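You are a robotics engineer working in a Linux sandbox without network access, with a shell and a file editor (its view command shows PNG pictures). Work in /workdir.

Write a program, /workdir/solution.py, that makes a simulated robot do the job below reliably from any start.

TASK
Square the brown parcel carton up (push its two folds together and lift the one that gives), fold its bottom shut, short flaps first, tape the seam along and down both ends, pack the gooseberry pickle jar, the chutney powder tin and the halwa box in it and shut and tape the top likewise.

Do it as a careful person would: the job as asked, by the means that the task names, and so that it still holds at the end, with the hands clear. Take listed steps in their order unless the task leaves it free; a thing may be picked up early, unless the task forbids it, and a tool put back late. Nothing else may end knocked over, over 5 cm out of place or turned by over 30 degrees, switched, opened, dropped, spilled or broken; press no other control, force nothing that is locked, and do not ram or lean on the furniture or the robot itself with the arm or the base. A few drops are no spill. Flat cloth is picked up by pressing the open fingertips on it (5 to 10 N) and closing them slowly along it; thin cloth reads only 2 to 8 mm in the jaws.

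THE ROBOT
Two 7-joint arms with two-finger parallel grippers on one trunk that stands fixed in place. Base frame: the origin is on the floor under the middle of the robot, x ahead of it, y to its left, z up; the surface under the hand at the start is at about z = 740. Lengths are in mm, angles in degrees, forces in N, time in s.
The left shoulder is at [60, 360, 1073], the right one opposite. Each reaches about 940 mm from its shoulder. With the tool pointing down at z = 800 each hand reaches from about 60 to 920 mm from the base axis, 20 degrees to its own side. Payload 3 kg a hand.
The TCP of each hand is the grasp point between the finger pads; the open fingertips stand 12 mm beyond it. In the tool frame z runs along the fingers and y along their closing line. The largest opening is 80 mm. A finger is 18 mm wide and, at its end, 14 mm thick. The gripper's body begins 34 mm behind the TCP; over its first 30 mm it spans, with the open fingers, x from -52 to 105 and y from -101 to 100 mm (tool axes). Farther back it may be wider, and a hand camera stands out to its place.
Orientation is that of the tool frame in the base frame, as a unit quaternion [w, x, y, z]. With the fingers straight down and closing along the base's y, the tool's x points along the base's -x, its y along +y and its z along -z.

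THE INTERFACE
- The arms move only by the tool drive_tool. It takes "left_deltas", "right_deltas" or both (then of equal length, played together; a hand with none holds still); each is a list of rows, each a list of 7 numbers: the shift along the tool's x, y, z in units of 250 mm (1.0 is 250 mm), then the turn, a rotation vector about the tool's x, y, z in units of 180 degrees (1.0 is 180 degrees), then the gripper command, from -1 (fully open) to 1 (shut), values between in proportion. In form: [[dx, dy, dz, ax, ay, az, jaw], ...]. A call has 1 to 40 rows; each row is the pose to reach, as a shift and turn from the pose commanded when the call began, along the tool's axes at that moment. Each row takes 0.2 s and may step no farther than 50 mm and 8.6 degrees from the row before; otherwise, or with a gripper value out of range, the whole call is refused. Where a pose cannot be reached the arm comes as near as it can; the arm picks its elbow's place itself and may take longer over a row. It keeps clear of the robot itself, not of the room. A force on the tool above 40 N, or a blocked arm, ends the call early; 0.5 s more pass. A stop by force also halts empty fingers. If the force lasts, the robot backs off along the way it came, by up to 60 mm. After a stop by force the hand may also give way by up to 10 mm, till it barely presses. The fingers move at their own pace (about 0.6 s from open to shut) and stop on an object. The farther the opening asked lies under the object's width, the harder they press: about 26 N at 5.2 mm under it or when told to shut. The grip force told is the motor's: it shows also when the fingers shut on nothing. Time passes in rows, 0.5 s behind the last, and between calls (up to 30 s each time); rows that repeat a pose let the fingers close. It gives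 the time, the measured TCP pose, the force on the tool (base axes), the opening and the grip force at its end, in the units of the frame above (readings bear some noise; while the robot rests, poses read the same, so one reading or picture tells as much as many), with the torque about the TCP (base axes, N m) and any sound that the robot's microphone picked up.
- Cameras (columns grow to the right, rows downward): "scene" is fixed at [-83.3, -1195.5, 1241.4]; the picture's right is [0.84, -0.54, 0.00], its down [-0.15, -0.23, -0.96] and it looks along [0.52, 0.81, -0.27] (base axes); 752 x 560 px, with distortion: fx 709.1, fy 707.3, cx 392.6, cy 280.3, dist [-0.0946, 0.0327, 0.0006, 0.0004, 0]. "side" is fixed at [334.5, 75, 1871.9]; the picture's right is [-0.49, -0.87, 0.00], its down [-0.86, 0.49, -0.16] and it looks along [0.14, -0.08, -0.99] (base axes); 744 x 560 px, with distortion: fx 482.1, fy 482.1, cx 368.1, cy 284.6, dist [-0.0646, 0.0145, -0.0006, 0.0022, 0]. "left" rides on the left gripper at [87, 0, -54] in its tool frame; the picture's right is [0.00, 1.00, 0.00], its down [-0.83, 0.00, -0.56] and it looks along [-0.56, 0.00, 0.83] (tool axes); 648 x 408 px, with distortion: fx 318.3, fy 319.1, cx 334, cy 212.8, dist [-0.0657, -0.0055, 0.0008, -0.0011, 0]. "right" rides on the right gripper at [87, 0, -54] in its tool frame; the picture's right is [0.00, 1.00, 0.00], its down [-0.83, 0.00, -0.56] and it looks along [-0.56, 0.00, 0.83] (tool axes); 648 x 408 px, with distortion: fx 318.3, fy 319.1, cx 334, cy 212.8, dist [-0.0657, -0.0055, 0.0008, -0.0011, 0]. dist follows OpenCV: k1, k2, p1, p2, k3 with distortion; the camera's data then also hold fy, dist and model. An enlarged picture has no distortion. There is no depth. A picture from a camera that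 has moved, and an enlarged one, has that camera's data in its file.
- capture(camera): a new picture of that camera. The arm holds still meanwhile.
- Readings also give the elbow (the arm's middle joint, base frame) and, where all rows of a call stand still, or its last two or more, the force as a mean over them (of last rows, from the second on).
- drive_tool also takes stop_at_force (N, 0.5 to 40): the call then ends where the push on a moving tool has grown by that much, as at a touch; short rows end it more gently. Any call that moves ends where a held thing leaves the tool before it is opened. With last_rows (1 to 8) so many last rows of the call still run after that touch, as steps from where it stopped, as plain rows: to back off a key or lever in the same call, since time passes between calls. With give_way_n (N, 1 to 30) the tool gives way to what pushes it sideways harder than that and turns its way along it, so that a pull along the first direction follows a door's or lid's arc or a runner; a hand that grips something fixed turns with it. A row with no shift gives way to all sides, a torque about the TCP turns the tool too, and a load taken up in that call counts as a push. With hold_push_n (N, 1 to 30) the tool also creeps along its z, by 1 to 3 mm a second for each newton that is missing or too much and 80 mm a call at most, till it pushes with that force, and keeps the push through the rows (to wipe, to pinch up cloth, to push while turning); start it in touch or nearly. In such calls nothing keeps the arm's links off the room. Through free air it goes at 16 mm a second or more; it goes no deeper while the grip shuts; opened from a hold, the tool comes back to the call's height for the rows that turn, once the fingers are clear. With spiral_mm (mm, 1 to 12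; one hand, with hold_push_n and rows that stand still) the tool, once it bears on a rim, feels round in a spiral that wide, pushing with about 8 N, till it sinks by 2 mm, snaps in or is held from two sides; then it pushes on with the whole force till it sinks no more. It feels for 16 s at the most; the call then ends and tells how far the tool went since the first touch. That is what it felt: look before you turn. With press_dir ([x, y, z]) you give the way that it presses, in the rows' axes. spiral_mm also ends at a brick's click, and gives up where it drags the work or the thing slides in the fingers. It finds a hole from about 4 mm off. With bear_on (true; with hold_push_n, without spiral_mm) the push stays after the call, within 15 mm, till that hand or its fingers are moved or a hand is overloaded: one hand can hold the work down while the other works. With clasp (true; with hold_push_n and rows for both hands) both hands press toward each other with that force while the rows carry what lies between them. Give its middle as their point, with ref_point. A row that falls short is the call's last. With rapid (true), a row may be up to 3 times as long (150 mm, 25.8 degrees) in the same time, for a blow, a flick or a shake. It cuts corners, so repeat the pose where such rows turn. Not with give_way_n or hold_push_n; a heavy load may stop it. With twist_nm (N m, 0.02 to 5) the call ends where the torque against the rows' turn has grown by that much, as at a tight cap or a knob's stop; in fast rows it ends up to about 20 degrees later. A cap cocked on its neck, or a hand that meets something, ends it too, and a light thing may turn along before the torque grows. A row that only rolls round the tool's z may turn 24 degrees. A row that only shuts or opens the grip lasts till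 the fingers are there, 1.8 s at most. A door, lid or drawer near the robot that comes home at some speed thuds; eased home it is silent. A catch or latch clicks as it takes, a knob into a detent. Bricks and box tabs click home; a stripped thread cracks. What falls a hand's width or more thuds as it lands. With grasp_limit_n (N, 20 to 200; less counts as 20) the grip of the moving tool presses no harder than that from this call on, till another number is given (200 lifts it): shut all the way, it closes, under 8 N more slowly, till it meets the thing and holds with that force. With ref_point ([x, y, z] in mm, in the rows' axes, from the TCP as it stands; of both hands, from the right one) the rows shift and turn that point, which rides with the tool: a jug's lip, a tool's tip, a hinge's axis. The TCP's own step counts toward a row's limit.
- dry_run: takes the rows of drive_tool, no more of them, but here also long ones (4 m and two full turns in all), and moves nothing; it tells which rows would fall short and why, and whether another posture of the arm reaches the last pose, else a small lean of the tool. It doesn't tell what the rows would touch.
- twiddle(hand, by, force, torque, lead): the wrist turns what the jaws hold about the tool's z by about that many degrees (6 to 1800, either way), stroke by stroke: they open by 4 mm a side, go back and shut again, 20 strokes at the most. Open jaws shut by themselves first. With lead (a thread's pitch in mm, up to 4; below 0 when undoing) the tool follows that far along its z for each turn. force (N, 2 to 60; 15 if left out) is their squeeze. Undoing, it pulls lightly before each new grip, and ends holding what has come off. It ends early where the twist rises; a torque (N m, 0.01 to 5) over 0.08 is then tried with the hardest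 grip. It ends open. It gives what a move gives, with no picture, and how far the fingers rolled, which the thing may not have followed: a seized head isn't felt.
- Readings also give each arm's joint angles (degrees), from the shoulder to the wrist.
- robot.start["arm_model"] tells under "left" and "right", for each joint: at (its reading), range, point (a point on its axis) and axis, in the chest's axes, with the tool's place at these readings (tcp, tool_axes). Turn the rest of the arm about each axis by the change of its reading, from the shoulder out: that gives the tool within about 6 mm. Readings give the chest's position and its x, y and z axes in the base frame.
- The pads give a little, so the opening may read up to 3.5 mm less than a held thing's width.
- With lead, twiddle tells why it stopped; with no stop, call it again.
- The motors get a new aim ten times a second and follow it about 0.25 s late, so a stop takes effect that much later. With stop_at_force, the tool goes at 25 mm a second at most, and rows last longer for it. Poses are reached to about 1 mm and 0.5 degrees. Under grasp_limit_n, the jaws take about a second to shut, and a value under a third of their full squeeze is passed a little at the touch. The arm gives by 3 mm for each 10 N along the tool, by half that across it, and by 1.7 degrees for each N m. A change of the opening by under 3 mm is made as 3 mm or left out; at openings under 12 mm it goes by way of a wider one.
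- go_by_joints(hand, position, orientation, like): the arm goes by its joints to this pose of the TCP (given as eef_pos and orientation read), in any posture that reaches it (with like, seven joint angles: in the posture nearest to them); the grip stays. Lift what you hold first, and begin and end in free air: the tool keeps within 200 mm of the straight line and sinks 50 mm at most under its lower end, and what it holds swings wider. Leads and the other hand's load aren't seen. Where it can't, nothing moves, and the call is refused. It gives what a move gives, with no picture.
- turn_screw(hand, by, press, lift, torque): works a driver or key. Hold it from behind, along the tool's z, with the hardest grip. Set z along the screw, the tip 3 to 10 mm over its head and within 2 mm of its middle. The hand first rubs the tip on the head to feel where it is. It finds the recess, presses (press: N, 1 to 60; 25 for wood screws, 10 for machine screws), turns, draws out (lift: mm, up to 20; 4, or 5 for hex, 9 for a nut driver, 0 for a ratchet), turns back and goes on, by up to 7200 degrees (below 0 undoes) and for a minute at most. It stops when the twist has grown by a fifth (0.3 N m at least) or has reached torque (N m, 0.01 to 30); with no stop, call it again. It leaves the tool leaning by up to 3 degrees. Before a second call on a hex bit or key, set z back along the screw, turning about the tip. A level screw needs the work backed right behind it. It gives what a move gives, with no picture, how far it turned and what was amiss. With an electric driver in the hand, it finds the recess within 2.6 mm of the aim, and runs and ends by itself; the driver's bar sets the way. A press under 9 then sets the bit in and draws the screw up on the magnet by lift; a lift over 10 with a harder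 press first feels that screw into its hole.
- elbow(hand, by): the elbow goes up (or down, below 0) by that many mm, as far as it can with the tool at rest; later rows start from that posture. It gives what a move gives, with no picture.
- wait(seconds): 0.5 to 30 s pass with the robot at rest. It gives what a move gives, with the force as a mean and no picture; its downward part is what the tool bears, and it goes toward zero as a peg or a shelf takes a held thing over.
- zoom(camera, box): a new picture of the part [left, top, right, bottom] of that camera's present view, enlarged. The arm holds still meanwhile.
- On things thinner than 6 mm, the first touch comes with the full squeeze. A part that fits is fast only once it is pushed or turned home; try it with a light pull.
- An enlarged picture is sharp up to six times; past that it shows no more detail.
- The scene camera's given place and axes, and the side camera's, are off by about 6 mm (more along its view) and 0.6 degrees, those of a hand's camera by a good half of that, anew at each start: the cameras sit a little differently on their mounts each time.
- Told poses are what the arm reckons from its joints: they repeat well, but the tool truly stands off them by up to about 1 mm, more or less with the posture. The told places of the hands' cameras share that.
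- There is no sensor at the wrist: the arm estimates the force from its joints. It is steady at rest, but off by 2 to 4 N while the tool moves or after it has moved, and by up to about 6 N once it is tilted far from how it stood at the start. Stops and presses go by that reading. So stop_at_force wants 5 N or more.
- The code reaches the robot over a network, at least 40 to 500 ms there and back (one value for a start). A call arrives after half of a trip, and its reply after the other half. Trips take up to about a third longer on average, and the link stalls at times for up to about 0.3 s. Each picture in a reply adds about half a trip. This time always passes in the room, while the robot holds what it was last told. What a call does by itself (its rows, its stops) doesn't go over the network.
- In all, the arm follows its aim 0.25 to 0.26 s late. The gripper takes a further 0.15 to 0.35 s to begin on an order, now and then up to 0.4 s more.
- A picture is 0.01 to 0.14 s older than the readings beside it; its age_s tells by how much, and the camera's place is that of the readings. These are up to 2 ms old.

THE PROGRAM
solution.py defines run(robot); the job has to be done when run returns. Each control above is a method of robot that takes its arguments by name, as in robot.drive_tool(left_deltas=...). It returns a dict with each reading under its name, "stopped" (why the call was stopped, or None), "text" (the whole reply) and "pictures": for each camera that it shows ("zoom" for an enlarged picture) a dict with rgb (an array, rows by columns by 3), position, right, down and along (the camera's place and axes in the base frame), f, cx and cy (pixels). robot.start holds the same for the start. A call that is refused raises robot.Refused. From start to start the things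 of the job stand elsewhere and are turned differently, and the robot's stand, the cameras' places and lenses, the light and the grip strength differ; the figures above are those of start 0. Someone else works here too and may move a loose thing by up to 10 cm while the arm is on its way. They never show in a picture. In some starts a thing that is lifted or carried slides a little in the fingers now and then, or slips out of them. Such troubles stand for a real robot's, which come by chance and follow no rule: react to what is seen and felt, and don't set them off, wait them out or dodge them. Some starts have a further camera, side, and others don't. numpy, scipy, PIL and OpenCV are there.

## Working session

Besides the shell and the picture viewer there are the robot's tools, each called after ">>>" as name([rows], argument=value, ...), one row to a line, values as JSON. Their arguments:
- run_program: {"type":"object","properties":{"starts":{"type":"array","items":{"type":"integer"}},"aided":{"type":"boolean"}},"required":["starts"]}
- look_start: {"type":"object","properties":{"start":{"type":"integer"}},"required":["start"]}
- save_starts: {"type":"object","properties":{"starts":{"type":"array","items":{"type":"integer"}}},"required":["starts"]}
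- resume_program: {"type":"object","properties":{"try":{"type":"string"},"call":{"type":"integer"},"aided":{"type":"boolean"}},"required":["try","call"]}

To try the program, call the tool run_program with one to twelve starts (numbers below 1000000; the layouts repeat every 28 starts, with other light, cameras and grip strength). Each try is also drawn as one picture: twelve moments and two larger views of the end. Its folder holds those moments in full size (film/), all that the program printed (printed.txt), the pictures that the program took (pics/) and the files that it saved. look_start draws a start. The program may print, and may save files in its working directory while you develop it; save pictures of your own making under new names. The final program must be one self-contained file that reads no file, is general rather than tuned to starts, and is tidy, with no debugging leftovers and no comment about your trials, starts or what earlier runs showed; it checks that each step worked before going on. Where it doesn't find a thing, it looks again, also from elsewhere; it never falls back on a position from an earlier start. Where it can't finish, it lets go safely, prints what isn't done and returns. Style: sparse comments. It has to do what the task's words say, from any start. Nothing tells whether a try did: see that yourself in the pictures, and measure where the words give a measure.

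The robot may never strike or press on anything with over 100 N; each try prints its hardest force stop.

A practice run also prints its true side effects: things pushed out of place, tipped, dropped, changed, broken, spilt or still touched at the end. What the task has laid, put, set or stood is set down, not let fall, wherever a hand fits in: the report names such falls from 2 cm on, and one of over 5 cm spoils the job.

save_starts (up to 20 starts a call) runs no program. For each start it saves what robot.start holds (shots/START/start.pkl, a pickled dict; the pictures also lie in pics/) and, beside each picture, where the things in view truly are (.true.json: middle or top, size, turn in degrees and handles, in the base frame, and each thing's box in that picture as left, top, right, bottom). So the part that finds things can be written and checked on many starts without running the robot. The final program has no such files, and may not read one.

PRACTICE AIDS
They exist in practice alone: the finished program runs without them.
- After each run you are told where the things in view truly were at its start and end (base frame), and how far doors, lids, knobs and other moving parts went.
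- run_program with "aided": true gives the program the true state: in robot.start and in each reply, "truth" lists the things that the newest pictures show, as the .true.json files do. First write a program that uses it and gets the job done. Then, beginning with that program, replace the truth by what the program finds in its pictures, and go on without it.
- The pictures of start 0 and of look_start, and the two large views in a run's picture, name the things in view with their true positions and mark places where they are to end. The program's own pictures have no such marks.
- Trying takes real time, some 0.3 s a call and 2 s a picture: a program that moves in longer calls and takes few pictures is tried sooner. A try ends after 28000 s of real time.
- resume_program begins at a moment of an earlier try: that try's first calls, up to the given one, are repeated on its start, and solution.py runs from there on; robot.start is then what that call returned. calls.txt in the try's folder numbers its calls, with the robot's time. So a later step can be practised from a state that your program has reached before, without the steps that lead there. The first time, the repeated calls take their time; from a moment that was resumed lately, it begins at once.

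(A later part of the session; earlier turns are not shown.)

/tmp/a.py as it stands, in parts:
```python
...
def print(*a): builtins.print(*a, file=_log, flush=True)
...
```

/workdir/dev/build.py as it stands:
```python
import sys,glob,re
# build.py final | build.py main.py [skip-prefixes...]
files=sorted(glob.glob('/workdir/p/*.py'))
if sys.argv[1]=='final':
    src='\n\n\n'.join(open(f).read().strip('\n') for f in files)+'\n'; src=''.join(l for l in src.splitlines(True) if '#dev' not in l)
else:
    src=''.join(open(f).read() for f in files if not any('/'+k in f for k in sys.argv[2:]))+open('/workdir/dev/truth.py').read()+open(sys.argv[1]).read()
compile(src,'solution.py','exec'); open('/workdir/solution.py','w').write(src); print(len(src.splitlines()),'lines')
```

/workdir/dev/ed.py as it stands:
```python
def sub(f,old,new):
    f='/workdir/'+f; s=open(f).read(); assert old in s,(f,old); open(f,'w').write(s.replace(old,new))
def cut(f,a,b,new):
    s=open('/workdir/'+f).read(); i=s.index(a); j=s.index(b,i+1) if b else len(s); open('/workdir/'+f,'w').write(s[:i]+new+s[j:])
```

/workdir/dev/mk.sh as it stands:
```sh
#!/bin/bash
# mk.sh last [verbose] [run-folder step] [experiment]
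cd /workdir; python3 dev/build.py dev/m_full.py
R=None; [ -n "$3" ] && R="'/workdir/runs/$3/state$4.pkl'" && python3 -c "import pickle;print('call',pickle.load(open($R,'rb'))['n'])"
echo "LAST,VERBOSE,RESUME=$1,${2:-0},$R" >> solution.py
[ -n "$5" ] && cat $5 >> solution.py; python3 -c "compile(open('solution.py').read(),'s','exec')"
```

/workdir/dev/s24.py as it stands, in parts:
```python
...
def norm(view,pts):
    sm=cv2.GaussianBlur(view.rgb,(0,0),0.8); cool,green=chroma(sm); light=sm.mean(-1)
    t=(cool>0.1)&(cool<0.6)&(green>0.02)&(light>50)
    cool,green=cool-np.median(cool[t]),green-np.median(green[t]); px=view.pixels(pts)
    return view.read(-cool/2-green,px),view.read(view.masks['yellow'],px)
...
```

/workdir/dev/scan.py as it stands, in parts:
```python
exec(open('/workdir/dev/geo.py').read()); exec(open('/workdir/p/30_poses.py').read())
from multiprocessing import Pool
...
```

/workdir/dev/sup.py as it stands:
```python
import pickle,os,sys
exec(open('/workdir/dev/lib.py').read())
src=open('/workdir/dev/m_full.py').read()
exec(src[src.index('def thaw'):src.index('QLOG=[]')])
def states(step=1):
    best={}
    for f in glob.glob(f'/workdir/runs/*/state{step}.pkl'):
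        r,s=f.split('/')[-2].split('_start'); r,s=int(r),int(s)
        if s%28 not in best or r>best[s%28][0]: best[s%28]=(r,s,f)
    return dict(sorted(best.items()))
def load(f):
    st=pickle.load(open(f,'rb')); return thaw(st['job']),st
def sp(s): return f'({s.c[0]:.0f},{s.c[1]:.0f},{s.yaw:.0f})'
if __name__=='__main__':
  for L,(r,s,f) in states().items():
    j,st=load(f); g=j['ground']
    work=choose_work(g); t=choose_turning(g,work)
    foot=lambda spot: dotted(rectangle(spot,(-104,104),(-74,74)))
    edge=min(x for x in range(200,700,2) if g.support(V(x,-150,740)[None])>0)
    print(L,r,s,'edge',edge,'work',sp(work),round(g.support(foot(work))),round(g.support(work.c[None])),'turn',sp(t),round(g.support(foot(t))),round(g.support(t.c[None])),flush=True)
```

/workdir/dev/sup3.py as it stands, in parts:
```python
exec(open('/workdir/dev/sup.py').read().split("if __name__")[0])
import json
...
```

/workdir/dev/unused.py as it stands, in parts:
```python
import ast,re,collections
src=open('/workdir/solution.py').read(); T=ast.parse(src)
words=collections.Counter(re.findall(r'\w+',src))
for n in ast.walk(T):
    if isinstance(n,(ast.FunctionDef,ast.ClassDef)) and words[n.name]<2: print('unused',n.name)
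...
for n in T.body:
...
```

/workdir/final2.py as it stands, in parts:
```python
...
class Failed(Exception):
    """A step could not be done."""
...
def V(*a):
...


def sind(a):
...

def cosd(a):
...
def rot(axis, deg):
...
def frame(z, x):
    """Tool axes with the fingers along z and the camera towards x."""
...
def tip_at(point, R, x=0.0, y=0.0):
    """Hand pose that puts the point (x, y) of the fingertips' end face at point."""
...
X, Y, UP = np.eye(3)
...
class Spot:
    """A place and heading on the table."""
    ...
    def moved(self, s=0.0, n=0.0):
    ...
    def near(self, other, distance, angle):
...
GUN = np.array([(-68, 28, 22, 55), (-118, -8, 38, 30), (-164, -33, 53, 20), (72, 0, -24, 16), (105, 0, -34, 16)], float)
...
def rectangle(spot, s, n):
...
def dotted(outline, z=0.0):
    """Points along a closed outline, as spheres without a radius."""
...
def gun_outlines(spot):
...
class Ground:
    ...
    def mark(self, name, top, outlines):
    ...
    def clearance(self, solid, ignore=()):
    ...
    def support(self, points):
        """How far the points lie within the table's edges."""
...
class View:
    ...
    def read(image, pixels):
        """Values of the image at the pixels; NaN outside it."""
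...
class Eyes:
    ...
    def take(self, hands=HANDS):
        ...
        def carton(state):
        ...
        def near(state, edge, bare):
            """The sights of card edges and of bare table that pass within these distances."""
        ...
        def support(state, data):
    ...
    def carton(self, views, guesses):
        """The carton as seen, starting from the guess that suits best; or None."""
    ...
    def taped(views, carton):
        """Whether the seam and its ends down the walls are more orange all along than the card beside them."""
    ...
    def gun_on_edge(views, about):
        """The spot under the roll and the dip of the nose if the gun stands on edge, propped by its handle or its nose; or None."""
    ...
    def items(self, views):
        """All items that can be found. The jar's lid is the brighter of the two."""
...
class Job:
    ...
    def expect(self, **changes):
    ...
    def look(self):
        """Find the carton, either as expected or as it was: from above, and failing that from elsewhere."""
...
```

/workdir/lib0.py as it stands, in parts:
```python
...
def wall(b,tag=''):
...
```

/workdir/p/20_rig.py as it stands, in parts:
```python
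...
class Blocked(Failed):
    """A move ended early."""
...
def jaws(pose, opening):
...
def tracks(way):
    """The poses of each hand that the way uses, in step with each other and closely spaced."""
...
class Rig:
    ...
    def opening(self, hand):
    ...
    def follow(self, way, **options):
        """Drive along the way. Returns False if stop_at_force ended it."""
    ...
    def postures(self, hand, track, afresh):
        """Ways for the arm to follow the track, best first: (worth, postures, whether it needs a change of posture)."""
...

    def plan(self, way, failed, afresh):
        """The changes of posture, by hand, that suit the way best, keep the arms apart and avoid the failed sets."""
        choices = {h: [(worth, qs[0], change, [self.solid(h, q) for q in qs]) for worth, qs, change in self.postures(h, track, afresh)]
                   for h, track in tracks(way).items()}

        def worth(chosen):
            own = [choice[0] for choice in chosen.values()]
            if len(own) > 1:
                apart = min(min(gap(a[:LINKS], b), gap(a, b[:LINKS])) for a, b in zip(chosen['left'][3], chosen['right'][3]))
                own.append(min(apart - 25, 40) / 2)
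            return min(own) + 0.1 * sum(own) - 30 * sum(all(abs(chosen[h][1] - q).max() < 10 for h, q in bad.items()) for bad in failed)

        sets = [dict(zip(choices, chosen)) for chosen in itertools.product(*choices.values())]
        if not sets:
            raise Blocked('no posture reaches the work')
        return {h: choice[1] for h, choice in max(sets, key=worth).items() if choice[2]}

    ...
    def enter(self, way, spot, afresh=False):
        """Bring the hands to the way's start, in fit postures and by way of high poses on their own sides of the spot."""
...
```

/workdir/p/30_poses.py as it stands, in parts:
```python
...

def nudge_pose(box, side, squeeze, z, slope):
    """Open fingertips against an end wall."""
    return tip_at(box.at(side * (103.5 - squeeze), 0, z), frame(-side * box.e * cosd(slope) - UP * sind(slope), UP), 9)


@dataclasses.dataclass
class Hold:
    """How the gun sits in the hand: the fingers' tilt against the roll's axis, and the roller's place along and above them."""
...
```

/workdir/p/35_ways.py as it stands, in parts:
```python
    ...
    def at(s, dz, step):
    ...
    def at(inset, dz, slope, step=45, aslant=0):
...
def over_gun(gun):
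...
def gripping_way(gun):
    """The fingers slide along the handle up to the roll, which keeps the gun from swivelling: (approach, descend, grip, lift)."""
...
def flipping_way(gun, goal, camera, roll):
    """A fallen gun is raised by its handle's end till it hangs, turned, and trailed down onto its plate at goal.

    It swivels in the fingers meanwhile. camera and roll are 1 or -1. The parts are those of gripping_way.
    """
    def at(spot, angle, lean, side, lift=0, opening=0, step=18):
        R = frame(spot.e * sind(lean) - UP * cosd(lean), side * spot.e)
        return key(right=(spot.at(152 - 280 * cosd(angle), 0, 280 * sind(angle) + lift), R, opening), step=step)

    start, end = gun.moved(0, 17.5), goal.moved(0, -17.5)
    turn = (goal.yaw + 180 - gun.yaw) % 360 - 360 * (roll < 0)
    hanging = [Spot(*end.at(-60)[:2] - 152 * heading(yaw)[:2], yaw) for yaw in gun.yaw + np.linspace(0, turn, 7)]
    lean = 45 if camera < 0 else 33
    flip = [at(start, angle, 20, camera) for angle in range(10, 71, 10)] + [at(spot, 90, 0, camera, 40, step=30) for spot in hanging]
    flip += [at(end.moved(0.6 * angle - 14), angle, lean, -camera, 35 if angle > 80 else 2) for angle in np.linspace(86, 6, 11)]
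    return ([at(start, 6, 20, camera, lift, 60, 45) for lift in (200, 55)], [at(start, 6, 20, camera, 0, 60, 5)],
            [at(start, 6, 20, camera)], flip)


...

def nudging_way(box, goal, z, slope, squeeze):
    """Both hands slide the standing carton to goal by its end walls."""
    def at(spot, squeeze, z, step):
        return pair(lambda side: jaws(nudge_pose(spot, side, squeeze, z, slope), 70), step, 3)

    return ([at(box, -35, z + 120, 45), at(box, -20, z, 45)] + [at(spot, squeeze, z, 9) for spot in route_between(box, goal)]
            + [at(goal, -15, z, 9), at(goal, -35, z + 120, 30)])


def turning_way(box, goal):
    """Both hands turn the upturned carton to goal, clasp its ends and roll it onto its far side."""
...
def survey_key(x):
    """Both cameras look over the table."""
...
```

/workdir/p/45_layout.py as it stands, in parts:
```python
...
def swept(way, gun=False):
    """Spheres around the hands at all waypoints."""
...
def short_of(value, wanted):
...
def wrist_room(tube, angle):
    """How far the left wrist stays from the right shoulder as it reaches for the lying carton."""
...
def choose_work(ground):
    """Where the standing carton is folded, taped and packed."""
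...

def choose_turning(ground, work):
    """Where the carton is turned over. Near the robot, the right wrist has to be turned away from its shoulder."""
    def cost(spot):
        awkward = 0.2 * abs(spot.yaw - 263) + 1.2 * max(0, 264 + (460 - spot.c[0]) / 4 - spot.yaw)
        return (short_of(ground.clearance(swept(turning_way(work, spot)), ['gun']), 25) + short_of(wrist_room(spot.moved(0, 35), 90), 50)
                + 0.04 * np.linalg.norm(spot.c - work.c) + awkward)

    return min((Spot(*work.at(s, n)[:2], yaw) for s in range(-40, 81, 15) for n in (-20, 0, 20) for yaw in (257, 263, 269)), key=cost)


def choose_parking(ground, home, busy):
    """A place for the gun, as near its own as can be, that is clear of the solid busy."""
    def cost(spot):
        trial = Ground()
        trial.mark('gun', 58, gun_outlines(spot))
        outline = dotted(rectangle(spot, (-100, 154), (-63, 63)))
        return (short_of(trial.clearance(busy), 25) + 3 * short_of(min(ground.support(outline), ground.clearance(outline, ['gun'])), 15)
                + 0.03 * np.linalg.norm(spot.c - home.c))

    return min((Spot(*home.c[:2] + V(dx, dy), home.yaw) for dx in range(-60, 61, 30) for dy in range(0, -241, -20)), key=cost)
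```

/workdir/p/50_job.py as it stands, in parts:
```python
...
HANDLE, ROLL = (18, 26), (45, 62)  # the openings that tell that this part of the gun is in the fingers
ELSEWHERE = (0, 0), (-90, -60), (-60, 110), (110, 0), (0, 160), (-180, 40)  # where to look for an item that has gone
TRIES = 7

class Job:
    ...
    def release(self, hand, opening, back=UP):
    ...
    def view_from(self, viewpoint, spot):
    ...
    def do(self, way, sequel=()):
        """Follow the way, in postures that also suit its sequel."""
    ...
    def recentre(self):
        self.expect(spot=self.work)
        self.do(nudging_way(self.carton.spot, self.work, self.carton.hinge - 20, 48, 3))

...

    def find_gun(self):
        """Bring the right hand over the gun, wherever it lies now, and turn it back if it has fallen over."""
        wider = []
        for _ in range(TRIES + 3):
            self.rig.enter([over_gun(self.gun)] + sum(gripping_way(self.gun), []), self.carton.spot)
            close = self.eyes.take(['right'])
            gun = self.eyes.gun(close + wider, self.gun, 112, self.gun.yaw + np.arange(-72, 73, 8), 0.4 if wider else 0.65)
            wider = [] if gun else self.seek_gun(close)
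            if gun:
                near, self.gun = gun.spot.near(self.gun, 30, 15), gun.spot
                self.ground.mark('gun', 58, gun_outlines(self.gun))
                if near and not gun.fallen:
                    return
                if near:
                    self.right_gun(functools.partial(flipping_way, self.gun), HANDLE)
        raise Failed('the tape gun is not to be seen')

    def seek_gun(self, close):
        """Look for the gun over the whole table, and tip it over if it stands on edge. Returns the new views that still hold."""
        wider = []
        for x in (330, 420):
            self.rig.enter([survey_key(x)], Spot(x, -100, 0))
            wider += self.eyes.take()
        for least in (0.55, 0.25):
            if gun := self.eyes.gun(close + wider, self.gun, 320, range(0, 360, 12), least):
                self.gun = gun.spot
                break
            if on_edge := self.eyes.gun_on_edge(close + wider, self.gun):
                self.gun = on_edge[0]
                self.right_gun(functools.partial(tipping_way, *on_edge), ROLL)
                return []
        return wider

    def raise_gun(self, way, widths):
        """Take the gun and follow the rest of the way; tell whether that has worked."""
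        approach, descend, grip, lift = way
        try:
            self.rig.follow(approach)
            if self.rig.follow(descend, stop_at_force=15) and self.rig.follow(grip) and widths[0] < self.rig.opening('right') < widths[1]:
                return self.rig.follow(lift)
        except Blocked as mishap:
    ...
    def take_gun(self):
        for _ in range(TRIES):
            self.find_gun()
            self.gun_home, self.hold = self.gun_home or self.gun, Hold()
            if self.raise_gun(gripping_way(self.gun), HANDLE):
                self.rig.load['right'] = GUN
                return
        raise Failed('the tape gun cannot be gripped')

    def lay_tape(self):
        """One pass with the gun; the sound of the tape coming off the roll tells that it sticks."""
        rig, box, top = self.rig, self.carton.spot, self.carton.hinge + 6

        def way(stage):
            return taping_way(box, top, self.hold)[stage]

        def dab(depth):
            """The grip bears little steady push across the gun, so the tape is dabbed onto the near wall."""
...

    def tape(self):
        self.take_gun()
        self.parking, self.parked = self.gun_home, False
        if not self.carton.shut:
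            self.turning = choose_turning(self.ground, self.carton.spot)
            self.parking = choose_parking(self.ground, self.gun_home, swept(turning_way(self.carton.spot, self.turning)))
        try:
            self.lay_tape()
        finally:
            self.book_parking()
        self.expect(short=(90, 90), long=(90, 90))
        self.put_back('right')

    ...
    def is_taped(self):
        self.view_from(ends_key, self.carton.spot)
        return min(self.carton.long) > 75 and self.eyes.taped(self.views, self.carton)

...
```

```bash
cd /workdir; cp -r p p_bak7; python3 - <<'EOF'
exec(open('dev/ed.py').read())
cut('p/30_poses.py','def nudge_pose','@dataclasses.dataclass','''def nudge_pose(box, side, squeeze, z, slope, back):
    """Open fingertips against an end wall. A hand that leans back reaches farther, but has to keep its camera outside."""
    up, camera = rot(box.e, back) @ UP, -1 if back else 1
    R = frame(-side * box.e * cosd(slope) - up * sind(slope), camera * up)
    return tip_at(box.at(side * (103.5 - squeeze), 0, z), R, 9 * camera)


''')
sub('p/35_ways.py','def nudging_way(box, goal, z, slope, squeeze):','def nudging_way(box, goal, z, slope, squeeze, back=0):')
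sub('p/35_ways.py','jaws(nudge_pose(spot, side, squeeze, z, slope), 70)','jaws(nudge_pose(spot, side, squeeze, z, slope, back), 70 - back / 2)')
sub('p/35_ways.py','flip = [at(start, angle, 20, camera) for angle in range(10, 71, 10)] + [at(spot, 90, 0, camera, 40, step=30) for spot in hanging]',
 'flip = [at(start.moved(6 - angle), angle, 20, camera) for angle in range(10, 71, 10)]\n    flip += [at(spot, 90, 0, camera, 40, step=30) for spot in hanging]')
sub('p/20_rig.py','''    def plan(self, way, failed, afresh):''','''    def easiest(self, ways, enough=math.inf):
        """The way that suits the arms best, or the first that suits them well enough."""
        def worth(way):
            return min(max((found[0] for found in self.postures(h, track, False)), default=-math.inf) for h, track in tracks(way).items())

        return int(np.argmax([min(worth(way), enough) for way in ways]))

    def plan(self, way, failed, afresh):''')
sub('p/50_job.py','''        self.do(nudging_way(self.carton.spot, self.work, self.carton.hinge - 20, 48, 3))''',
'''        ways = [nudging_way(self.carton.spot, self.work, self.carton.hinge - 23, slope, 3, back) for slope, back in ((48, 0), (60, 40))]
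        self.do(ways[self.rig.easiest(ways, -5)])''')
cut('p/50_job.py','    def find_gun(self):','    def lay_tape(self):','''    def find_gun(self):
        """Bring the right hand over the gun, wherever it is now. A fallen gun is turned back instead; then the answer is False."""
        wider = []
        for _ in range(TRIES):
            self.rig.enter([over_gun(self.gun)] + sum(gripping_way(self.gun), []), self.carton.spot)
            close = self.eyes.take(['right'])
            gun = self.eyes.gun(close + wider, self.gun, 112, self.gun.yaw + np.arange(-72, 73, 8), 0.4 if wider else 0.65)
            if gun:
                near, self.gun, wider = gun.spot.near(self.gun, 30, 15), gun.spot, []
                self.ground.mark('gun', 58, gun_outlines(self.gun))
                if near:
                    return not gun.fallen or self.right_gun(functools.partial(flipping_way, self.gun), HANDLE)
                continue
            wider = self.survey()
            for least in (0.55, 0.25):
                if gun := self.eyes.gun(close + wider, self.gun, 320, range(0, 360, 12), least):
                    self.gun = gun.spot
                    break
                if on_edge := self.eyes.gun_on_edge(close + wider, self.gun):
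                    self.gun = on_edge[0]
                    return self.right_gun(functools.partial(tipping_way, *on_edge), ROLL)
        raise Failed('the tape gun is not to be seen')

    def survey(self):
        views = []
        for x in (330, 420):
            self.rig.enter([survey_key(x)], Spot(x, -100, 0))
            views += self.eyes.take()
        return views

    def raise_gun(self, way, widths):
        """Take the gun and follow the rest of the way."""
        approach, descend, grip, lift = way
        self.rig.follow(approach)
        if not (self.rig.follow(descend, stop_at_force=15) and self.rig.follow(grip) and widths[0] < self.rig.opening('right') < widths[1]):
            raise Blocked('the tape gun is not in the fingers')
        self.rig.follow(lift)

    def right_gun(self, way_of, widths):
        """Lay a fallen gun at its place again."""
        ways = [way_of(self.parking, camera, roll) for camera in (-1, 1) for roll in (-1, 1)]
        way = ways[self.rig.easiest([sum(way, []) for way in ways])]
        self.rig.enter(sum(way, []), self.carton.spot)
        self.raise_gun(way, widths)
        self.release('right', min(80, widths[1] + 30), -self.rig.aim['right'][1][:, 2])
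        self.gun = self.parking
        return False

    def take_gun(self):
        self.gun_home, self.hold = self.gun_home or self.gun, Hold()
        self.raise_gun(gripping_way(self.gun), HANDLE)
        self.rig.load['right'] = GUN

''')
sub('p/50_job.py','''    def tape(self):
        self.take_gun()
''','''    def tape(self):
        if not self.find_gun():
            return
        self.take_gun()
''')
sub('p/50_job.py','''        self.find_gun()
        self.parked = self.gun.near(self.parking, 25, 15)
''','''        if not self.find_gun():
            return
        self.parked = self.gun.near(self.parking, 25, 15)
''')
sub('p/50_job.py','''        self.view_from(ends_key, self.carton.spot)
        return min(self.carton.long) > 75 and self.eyes.taped(self.views, self.carton)''','''        if min(self.carton.long) < 75:
            return False
        self.view_from(ends_key, self.carton.spot)
        return self.eyes.taped(self.views, self.carton)''')
sub('p/50_job.py','TRIES = 7','TRIES = 12')
cut('p/45_layout.py','def choose_turning','def choose_parking','''def choose_turning(ground, work):
    """Where the carton is turned over. Near the robot, the right wrist has to be turned away from its shoulder."""
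    def cost(spot):
        foot = dotted(rectangle(spot, (-104, 104), (-74, 90)))
        room = min(ground.clearance(swept(turning_way(work, spot)), ['gun']), ground.clearance(foot, ['gun']) + 10)
        awkward = 0.2 * abs(spot.yaw - 263) + 1.2 * max(0, 264 + (460 - spot.c[0]) / 4 - spot.yaw)
        return (short_of(room, 25) + short_of(wrist_room(spot.moved(0, 35), 90), 50) + short_of(ground.support(foot), 25)
                + 0.04 * np.linalg.norm(spot.c - work.c) + awkward)

    return min((Spot(*work.at(s, n)[:2], yaw) for s in range(-40, 81, 15) for n in range(-20, 81, 20) for yaw in (257, 263, 269)), key=cost)


''')
EOF
cat >> dev/sup.py <<'EOF'
EOF
sed -i "s/,round(g.support(t.c\[None\])),flush=True)/,'room',round(g.clearance(swept(turning_way(work,t)),['gun'])),round(g.clearance(foot(t),['gun'])),'wrist',round(wrist_room(t.moved(0,35),90)),flush=True)/" dev/sup.py; export OMP_NUM_THREADS=1; time python3 dev/sup.py
```

```text
0 111 112 edge 298 work (510,-120,231) 92 212 turn (522,-136,263) 140 room 23 159 wrist 132
1 111 113 edge 248 work (460,-130,238) 100 216 turn (485,-240,257) 144 room 2 104 wrist 56
2 111 114 edge 394 work (530,-170,226) 12 140 turn (580,-205,257) 92 room 23 86 wrist 140
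3 111 115 edge 346 work (490,-140,234) 24 148 turn (501,-192,263) 72 room 24 122 wrist 74
4 111 116 edge 394 work (530,-100,230) 16 140 turn (507,-127,263) 28 room 23 103 wrist 134
5 122 117 edge 394 work (580,-100,226) 64 188 turn (601,-107,263) 124 room 26 89 wrist 200
6 111 118 edge 298 work (510,-170,235) 92 212 turn (497,-259,257) 104 room 25 124 wrist 47
7 111 119 edge 394 work (520,-110,234) 8 128 turn (500,-138,269) 32 room 20 175 wrist 89
8 111 120 edge 394 work (530,-100,230) 16 140 turn (552,-105,263) 72 room 23 174 wrist 173
9 105 93 edge 394 work (530,-130,230) 16 140 turn (572,-173,257) 84 room 26 159 wrist 160
10 105 94 edge 394 work (530,-120,230) 16 140 turn (513,-171,263) 36 room 20 197 wrist 97
11 105 95 edge 394 work (530,-70,234) 16 140 turn (525,-110,269) 56 room 23 146 wrist 126
12 103 68 edge 298 work (470,-170,236) 56 172 turn (501,-268,257) 108 room 2 90 wrist 42
13 119 125 edge 442 work (570,-140,227) 4 132 turn (561,-179,263) 36 room 27 120 wrist 118
14 105 98 edge 346 work (540,-170,225) 72 196 turn (554,-212,263) 124 room 25 125 wrist 89
15 105 99 edge 394 work (530,-70,230) 16 140 turn (527,-74,263) 48 room 22 61 wrist 189
16 105 100 edge 346 work (490,-130,234) 24 148 turn (476,-182,263) 48 room 18 178 wrist 71
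17 107 101 edge 394 work (520,-150,234) 8 128 turn (547,-249,263) 68 room 18 192 wrist 59
18 119 130 edge 346 work (490,-120,234) 24 148 turn (467,-184,263) 36 room 23 210 wrist 66
19 107 103 edge 490 work (590,-110,226) -28 100 turn (597,-103,263) 24 room 31 170 wrist 200
20 107 104 edge 442 work (580,-110,226) 16 140 turn (581,-138,263) 56 room 19 179 wrist 162
21 126 133 edge 298 work (510,-110,231) 92 212 turn (522,-126,263) 140 room 25 152 wrist 141
22 111 106 edge 346 work (540,-150,225) 72 196 turn (565,-182,263) 136 room 25 89 wrist 119
23 107 107 edge 346 work (540,-150,229) 72 196 turn (532,-190,263) 100 room 24 79 wrist 93
24 103 80 edge 440 work (570,-130,227) 8 136 turn (561,-169,263) 40 room 26 99 wrist 126
25 97 81 edge 448 work (580,-120,226) 12 136 turn (568,-219,263) 40 room 19 187 wrist 95
26 126 138 edge 490 work (550,-170,228) -68 60 turn (606,-227,263) 32 room 4 83 wrist 118
27 107 111 edge 346 work (540,-70,229) 72 196 turn (532,-110,263) 100 room 22 153 wrist 160
real	0m47.021s
user	0m46.698s
sys	0m0.117s
```

```bash
cd /workdir; python3 - <<'EOF'
exec(open('dev/ed.py').read())
sub('p/45_layout.py',"""        awkward = 0.2 * abs(spot.yaw - 263) + 1.2 * max(0, 264 + (460 - spot.c[0]) / 4 - spot.yaw)
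""","""        awkward = (0.2 * abs(spot.yaw - 263) + 1.2 * max(0, 264 + (460 - spot.c[0]) / 4 - spot.yaw)
                   + 0.5 * max(0, (spot.c - work.c) @ work.n - 20))
""")
EOF
cat > dev/sup5.py <<'EOF'
exec(open('/workdir/dev/sup.py').read().split("if __name__")[0])
new=choose_turning; s=open('/workdir/p_bak7/45_layout.py').read(); exec(s[s.index('def choose_turning'):s.index('def choose_parking')]); old=choose_turning
for L,(r,s,f) in states().items():
    j,st=load(f); g=j['ground']; work=choose_work(g)
    foot=lambda spot: dotted(rectangle(spot,(-104,104),(-74,74)))
    o=[]
    for c in (old,new):
        t=c(g,work); park=choose_parking(g,j['gun'],swept(turning_way(work,t)))
        o.append(f"{sp(t)} sup {g.support(foot(t)):.0f} room {g.clearance(swept(turning_way(work,t)),['gun']):.0f} wrist {wrist_room(t.moved(0,35),90):.0f} park {(park.c-j['gun'].c)[:2]}")
    print(L,sp(work),o[0],'' if o[0]==o[1] else ' ==> '+o[1],flush=True)
EOF
export OMP_NUM_THREADS=1; time python3 dev/sup5.py
```

```text
0 (510,-120,231) (522,-136,263) sup 140 room 23 wrist 132 park [ -60. -100.] 
1 (460,-130,238) (409,-175,269) sup 88 room 6 wrist 27 park [0. 0.] 
2 (530,-170,226) (520,-209,257) sup 32 room 6 wrist 100 park [  0. -20.] 
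3 (490,-140,234) (476,-192,263) sup 48 room 26 wrist 62 park [-60. -60.] 
4 (530,-100,230) (507,-127,263) sup 28 room 23 wrist 134 park [  0. -60.] 
5 (580,-100,226) (601,-107,263) sup 124 room 26 wrist 200 park [  0. -40.] 
6 (510,-170,235) (465,-200,263) sup 84 room 16 wrist 51 park [  0. -20.] 
7 (520,-110,234) (466,-151,263) sup -16 room 24 wrist 95 park [0. 0.]  ==> (500,-138,269) sup 32 room 20 wrist 89 park [0. 0.]
8 (530,-100,230) (552,-105,263) sup 72 room 23 wrist 173 park [  0. -80.] 
9 (530,-130,230) (503,-192,263) sup 24 room 20 wrist 74 park [  0. -40.] 
10 (530,-120,230) (513,-171,263) sup 36 room 20 wrist 97 park [  0. -40.] 
11 (530,-70,234) (484,-98,263) sup 8 room 23 wrist 151 park [  0. -20.]  ==> (525,-110,269) sup 56 room 23 wrist 126 park [  0. -20.]
12 (470,-170,236) (492,-137,263) sup 108 room -6 wrist 118 park [-60. -40.] 
13 (570,-140,227) (546,-166,263) sup 20 room 24 wrist 120 park [ 30. -40.]  ==> (561,-179,263) sup 36 room 27 wrist 118 park [ 30. -60.]
14 (540,-170,225) (529,-209,257) sup 88 room 22 wrist 105 park [0. 0.] 
15 (530,-70,230) (527,-74,263) sup 48 room 22 wrist 189 park [0. 0.] 
16 (490,-130,234) (476,-182,263) sup 48 room 18 wrist 71 park [  0. -20.] 
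17 (520,-150,234) (466,-191,263) sup -16 room 15 wrist 59 park [0. 0.]  ==> (491,-191,269) sup 24 room 16 wrist 41 park [0. 0.]
18 (490,-120,234) (467,-184,263) sup 36 room 23 wrist 66 park [ 30. -20.] 
19 (590,-110,226) (587,-114,263) sup 12 room 37 wrist 185 park [30.  0.]  ==> (597,-103,263) sup 24 room 31 wrist 200 park [  0. -60.]
20 (580,-110,226) (581,-138,263) sup 56 room 19 wrist 162 park [-30. -60.] 
21 (510,-110,231) (522,-126,263) sup 140 room 25 wrist 141 park [-30. -60.] 
22 (540,-150,225) (540,-178,257) sup 100 room 26 wrist 136 park [-60. -80.] 
23 (540,-150,229) (532,-190,263) sup 100 room 24 wrist 93 park [  0. -20.] 
24 (570,-130,227) (561,-169,263) sup 40 room 26 wrist 126 park [0. 0.] 
25 (580,-120,226) (539,-192,257) sup -4 room 18 wrist 125 park [0. 0.]  ==> (539,-192,269) sup 20 room 17 wrist 69 park [  0. -20.]
26 (550,-170,228) (531,-221,263) sup -48 room 2 wrist 68 park [0. 0.]  ==> (601,-203,257) sup 16 room 4 wrist 156 park [0. 0.]
27 (540,-70,229) (532,-110,263) sup 100 room 22 wrist 160 park [  0. -20.] 
real	1m4.531s
user	1m3.971s
sys	0m0.086s
```

```bash
cd /workdir; cat dev/x_flip.py; echo ----; cat dev/x_drop.py; echo ----; cat dev/x_tip.py; cat > dev/x_far.py <<'EOF'
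NOTES=0
import warnings; warnings.simplefilter('ignore')
_steps=Job.steps
def steps(self):
    s=_steps(self)
    def shove():
        goal=Spot(self.work.c[0]+125,self.work.c[1]+10,212)
        self.expect(spot=goal)
        self.do(nudging_way(self.carton.spot,goal,self.carton.hinge-23,60,3,40)); self.look()
        print('  shoved to',sp(self.carton.spot))
    name,act,test=s[6]
    done=[]
    def act2():
        if not done:
            done.append(1); shove(); raise Blocked('shoved')
        act()
    s[6]=(name,act2,test)
    return s
Job.steps=steps
EOF
dev/mk.sh 6 0 126_start133 6 dev/x_far.py
```

```text
def gpeek(job,tag,cams=('scene',)):
    px=job.rig.robot; px.fresh={}
    for c in cams: px.capture(camera=c)
    x=px.fresh.get('blue tape gun'); o=''
    if x: o=f"c{V(*x['centre'])} yaw{x['yaw']} z{x['foot_top_z']}"
    print(f"  #{px.n} {tag} {o}")
def worth(self,way): return max((f[0] for f in self.rig.postures('right',tracks(sum(way,[]))['right'],False)),default=-99)
def edge_way(gun,goal,side,yaw):
    a,d,g,f=flipping_way(gun.moved(0,-35),goal,-1,1); f=f[:7]; H=Spot(*goal.c[:2],yaw); R0=frame(H.e*sind(-25)-UP*cosd(25),-H.e)
    f+=[key(right=(H.at(0,0,320),frame(-UP,-H.e),0),step=25),key(right=(H.at(0,0,320),R0,0),step=25)]; R1=frame(-H.e*sind(11)-UP*cosd(11),-H.e)
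    for t in range(0,67,6): f.append(key(right=(H.at(0,side*(285*sind(t)+t*0.3),285*cosd(t)+20+t*0.5),rot(-side*H.e,t)@R1,0),step=18))
    return a,d,g,f
def experiment(self):
    self.find_gun(); self.gun_home=self.gun
    for dx,dy,side,yaw in GOALS:
        goal=Spot(*self.gun_home.c[:2]+V(dx,dy),0); way=edge_way(self.gun,goal,side,yaw)
        print('EDGE',sp(goal),worth(self,way)); self.rig.enter(sum(way,[]),self.carton.spot)
        if self.raise_gun(way): self.release('right',80,-self.rig.aim['right'][1][:,2])
        gpeek(self,'dropped'); self.find_gun(); gpeek(self,'found')
    raise Failed('end of experiment')
_tip=Job.tip_gun
def tip(self): print('TIP',sp(self.gun)); _tip(self); gpeek(self,'tipped')
_flip=Job.flip_gun
def flip(self,goal): print('FLIP',sp(self.gun)); _flip(self,goal); gpeek(self,'flipped')
Job.push_open=experiment; Job.tip_gun=tip; Job.flip_gun=flip
GOALS=[(100,-60,1,90),(100,-60,-1,-90),(100,-80,1,70)]
----

def run(robot):
    st0=pickle.load(open('/workdir/runs/107_start101/state6.pkl','rb'))
    px=Proxy(robot,110); px.start=dict(st0['start'],**{k:v for k,v in robot.start.items() if k!='arm_model'})
    job=Job(px); rig=job.rig; rig.aim['right']=jaws(rig.pose('right'),0); rig.aim['left']=jaws(rig.pose('left'),53)
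    def show(tag):
        px.fresh={}
        for c in ('right','scene'): px.capture(camera=c)
        x=px.fresh.get('blue tape gun'); print(tag,rig.pose('right')[0],rig.opening('right'),rig.reply['right_grasp_force'],rig.reply['right_torque'],hs(true_hold(job)),x and (x['centre'],x.get('handles'),x['foot_top_z']))
    show('start'); p,R=rig.pose('right')
    try:
        for dz in (60,120,180,240):
            rig.follow([key(right=(p-UP*dz,R),step=30)]); show(dz)
    except Blocked as e: print(e); show('end')
----

def gpeek(job,tag,cams=('scene',)):
    px=job.rig.robot; px.fresh={}
    for c in cams: px.capture(camera=c)
    x=px.fresh.get('blue tape gun'); o=''
    if x: o=f"c{V(*x['centre'])} yaw{x['yaw']} tilt{x.get('tilt')}"
    print(f"  #{px.n} {tag} {o}")
def experiment(self):
    self.parking=self.gun; print('home',sp(self.gun)); self.rig.withdraw(); gpeek(self,'before'); self.find_gun(); gpeek(self,'found')
    raise Failed('end of experiment')
_r=Job.right_gun
def rg(self,*a): print('RIGHT',a[1],sp(self.gun)); _r(self,*a); gpeek(self,'righted')
Job.push_open=experiment; Job.right_gun=rg
NOTES=0; import warnings; warnings.simplefilter('ignore')
2140 lines
call 75
```

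```bash
cd /workdir; cat > dev/x_far.py <<'EOF'
NOTES=0
import warnings; warnings.simplefilter('ignore')
_steps=Job.steps
def steps(self):
    s=_steps(self)
    def shove():
        goal=Spot(self.work.c[0]+125,self.work.c[1]+10,212)
        self.expect(spot=goal)
        self.do(nudging_way(self.carton.spot,goal,self.carton.hinge-23,60,3,40)); self.look()
        print('  shoved to',sp(self.carton.spot))
    def flip():
        self.find_gun(); self.gun_home=self.parking=self.gun
        keep=self.parking; self.parking=Spot(*(self.gun.c[:2]+V(-40,40)),60)
        self.right_gun(functools.partial(flipping_way,self.gun.moved(0,-35)),HANDLE); self.parking=keep
        print('  flipped')
    name,act,test=s[6]
    todo=[shove,flip]
    def act2():
        if todo: todo.pop(0)()
        else: act()
    s[6]=(name,act2,test)
    return s
Job.steps=steps
_r=Job.recentre
def rc(self): print('  RECENTRE',sp(self.carton.spot)); _r(self)
Job.recentre=rc
EOF
dev/mk.sh 7 0 126_start133 6 dev/x_far.py
```

```text
2140 lines
call 75
```

>>> resume_program(try="126_start133", call=75, aided=true)

```text
start 133: the program ran to its end; ended at 467 s after 136 calls; force stops 0; side effects: none; picture: runs/127_start133/film.png
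truly, at the start (base frame, mm): brown parcel carton middle [490.0, -10.0, 742.0], turned -90.0 degrees; gooseberry pickle jar middle [606.0, 249.0, 782.0], turned 59.0 degrees; brown parcel carton inside top [445.0, -10.0, 813.0], turned -90.0 degrees; chutney powder tin middle [529.0, 295.0, 783.0], turned 59.0 degrees; halwa box middle [452.0, 341.0, 778.0], turned 59.0 degrees; food board middle [529.0, 295.0, 744.0], turned 59.0 degrees; brown parcel carton left bottom flap middle [408.0, 20.0, 748.0], turned to 0.0 degrees (shut 90.0, open 0.0); brown parcel carton front bottom flap middle [404.0, -10.0, 742.0], turned to 0.0 degrees (shut 90.0, open 0.0); brown parcel carton back bottom flap middle [404.0, -150.0, 751.0], turned to 0.0 degrees (shut 90.0, open 0.0); brown parcel carton left wall middle [490.0, 20.0, 748.0], turned to 2.0 degrees (shut 90.0, open 0.0); brown parcel carton back wall middle [490.0, -150.0, 751.0], turned to 178.0 degrees (shut 90.0, open 0.0); brown parcel carton right bottom flap middle [408.0, -180.0, 744.0], turned to -0.0 degrees (shut 90.0, open 0.0); brown parcel carton left top flap middle [572.0, 20.0, 748.0], turned to 0.0 degrees (shut 90.0, open 0.0); brown parcel carton front top flap middle [576.0, -10.0, 742.0], turned to 0.0 degrees (shut 90.0, open 0.0); brown parcel carton back top flap middle [576.0, -150.0, 751.0], turned to 0.0 degrees (shut 90.0, open 0.0)
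truly, at the end (base frame, mm): brown parcel carton middle [443.0, -50.0, 861.0], turned -130.0 degrees; gooseberry pickle jar middle [606.0, 249.0, 782.0], turned 59.0 degrees; brown parcel carton inside top [498.0, -96.0, 906.0], turned -130.0 degrees; chutney powder tin middle [529.0, 295.0, 783.0], turned 59.0 degrees; halwa box middle [452.0, 341.0, 778.0], turned 59.0 degrees; brown parcel carton right bottom flap middle [456.0, -147.0, 908.0], turned to 90.0 degrees (shut 90.0, open 0.0); brown parcel carton front bottom flap middle [471.0, -73.0, 912.0], turned to 90.3 degrees (shut 90.0, open 0.0); brown parcel carton left bottom flap middle [540.0, -45.0, 908.0], turned to 90.0 degrees (shut 90.0, open 0.0); brown parcel carton back bottom flap middle [526.0, -119.0, 912.0], turned to 90.3 degrees (shut 90.0, open 0.0); brown parcel carton right wall middle [433.0, -174.0, 861.0], turned to 89.8 degrees (shut 90.0, open 0.0); brown parcel carton left wall middle [563.0, -18.0, 861.0], turned to 89.8 degrees (shut 90.0, open 0.0); brown parcel carton back wall middle [553.0, -142.0, 861.0], turned to 90.2 degrees (shut 90.0, open 0.0)
truly, parts that move: brown parcel carton left bottom flap turns from 90 (shut) to 0 (open) degrees: 0 at the start, 0 to 105.3 on the way, 90 at the end; brown parcel carton front bottom flap turns from 90 (shut) to 0 (open) degrees: 0 at the start, -1.5 to 90.3 on the way, 90.3 at the end; brown parcel carton back bottom flap turns from 90 (shut) to 0 (open) degrees: 0 at the start, -5.3 to 90.3 on the way, 90.3 at the end; brown parcel carton left wall turns from 90 (shut) to 0 (open) degrees: 2 at the start, 2 to 95.1 on the way, 89.8 at the end; brown parcel carton back wall turns from 90 (shut) to 0 (open) degrees: 178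 at the start, 84.9 to 178 on the way, 90.2 at the end; brown parcel carton right bottom flap turns from 90 (shut) to 0 (open) degrees: -0 at the start, -0 to 105.3 on the way, 90 at the end; brown parcel carton left top flap turns from 90 (shut) to 0 (open) degrees: 0 at the start, 0 to 0 on the way, 0 at the end; brown parcel carton front top flap turns from 90 (shut) to 0 (open) degrees: 0 at the start, -0.4 to 1.5 on the way, 0.8 at the end
```

```bash
cd /workdir; cut -c1-230 runs/127_start133/log.txt | grep -v "rip\|snap"
```

```text
== 6 tape the bottom #75 t0 real0
  #83 fit (636.3,-101.6,212.6) th90 up s86/83 l48/34 q0.92 from(0.2,-2.1,-0.6) err(-0.1,0.6,0.5) true th90 up bb=50 fb=46 lb=87 rb=87
  shoved to (636.3,-101.6,212.6)
  #88 fit (636.5,-101.5,212.6) th90 up s86/83 l48/34 q0.91 from(0.3,0.0,-0.1) err(-0.4,0.6,0.5) true th90 up bb=50 fb=46 lb=87 rb=87
  RECENTRE (636.5,-101.5,212.6)
  #96 fit (510.5,-110.6,230.0) th89 up s86/84 l48/49 q0.98 from(-0.2,-0.8,1.2) err(0.3,-0.1,0.5) true th90 up bb=49 fb=47 lb=87 rb=87
gun False 0.9 0.92 [1.]
  #100 gun ('(519.1,-381.4,9.2)', False) (-1.1,-1.2,-0.8) [520.0, -380.0, 769.0]
  flipped
  #114 fit (498.0,-96.4,230.4) th89 up s86/78 l46/50 q0.97 from(3.0,18.7,-0.4) err(-0.1,0.1,0.4) true th90 up bb=49 fb=47 lb=86 rb=87
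   #118 MOVED blue tape  by[-15.  16.  -2.] to[ 505. -364.  767.] [727.0, 808.0]
gun False 0.09 0.73 [0.3]
gun True 0.38 0.78 [1.]
  #118 gun None None [505.0, -364.0, 767.0]
gun False 0.11 0.74 [0.3 0.  0.2 nan 0.2]
gun True 0.59 0.84 [1.  0.  0.9 nan 1. ]
  #128 gun ('(502.4,-360.6,59.5)', True) (1.6,3.9,-0.5) [505.0, -364.0, 767.0]
gun False 0.14 0.7 [0.3 0.  0.2 nan 0.3]
gun True 0.58 0.83 [1.  0.  0.9 nan 1. ]
  #132 gun ('(502.4,-360.6,59.6)', True) (1.7,3.9,-0.4) [505.0, -364.0, 767.0]
   #142 dry right hand would fall short: row 1, 2, 3, 4 (row 1: joint 5, 6 at its end (1 is at the shoulder); short by 221.0 mm and 75.0 degrees; another posture of the arm reaches the last pose)
   #143 t338 go_by right 0 L[ 1.6 -0.2  0.3] 50 R[1.4 0.7 3.1] 56   q[ 11. -37.  -3. 136.  30.  61. -97.]
   #144 t339 go_by right 0 L[ 2.1 -0.3  0.1] 50 R[-2.6  1.5  0.1] 56   q[  3. -36.   6. 131.   4.  85. -82.]
  #149 fit (497.8,-96.4,230.4) th89 up s86/78 l46/49 q0.95 from(-0.2,0.1,0.0) err(0.1,0.1,0.4) true th90 up bb=49 fb=47 lb=86 rb=87
   #153 MOVED blue tape  by[ 10. -22.   2.] to[ 515. -386.  769.] [740.0, 798.0]
gun False 0.87 0.94 [1.]
  #153 gun ('(514.4,-387.4,8.5)', False) (-0.8,-1.3,-0.5) [515.0, -386.0, 769.0]
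   #158 t368 go_by left 0 L[ 3.2  1.6 -1.3] 50 R[ 0.   0.5 -2.1] 22   q[  -6.  -30.   21.  119.   44.   96. -101.]
   #159 t371 go_by right 0 L[ 3.   1.9 -0.2] 50 R[-2.8 -1.3 -5.6] 22   q[-50. -18.  31. 129.  44. 134.   1.]
   #163 MOVED blue tape  by[-198.  234.  383.] to[ 317. -152. 1152.] [988.0, 1317.0]
hold [ 18.4 179.4   0.4] 227 338
  #197 fit (498.1,-95.7,230.6) th89 up s90/90 l90/85 q0.98 from(0.8,0.3,-0.3) err(-0.2,-0.2,0.3) true th90 up bb=90 fb=90 lb=90 rb=90
seam [0.8 0.7 0.7]
== 7 lay the tape gun aside #202 t458 real360
   #206 MOVED blue tape  by[ 203. -311. -383.] to[ 520. -463.  769.] [740.0, 798.0]
gun False 0.91 0.89 [1.]
  #206 gun ('(518.9,-464.5,8.9)', False) (-1.3,-1.3,-0.1) [520.0, -463.0, 769.0]
  #211 fit (498.0,-95.7,230.6) th89 up s90/90 l90/85 q0.98 from(-0.1,0.1,0.0) err(-0.1,-0.3,0.3) true th90 up bb=90 fb=90 lb=90 rb=90
== end #211 t466 real371
```

```bash
cd /workdir; python3 dev/build.py final && python3 dev/unused.py; cp solution.py final3.py; awk 'length>140' solution.py | wc -l
```

```text
1976 lines
longest 140 0
0
```

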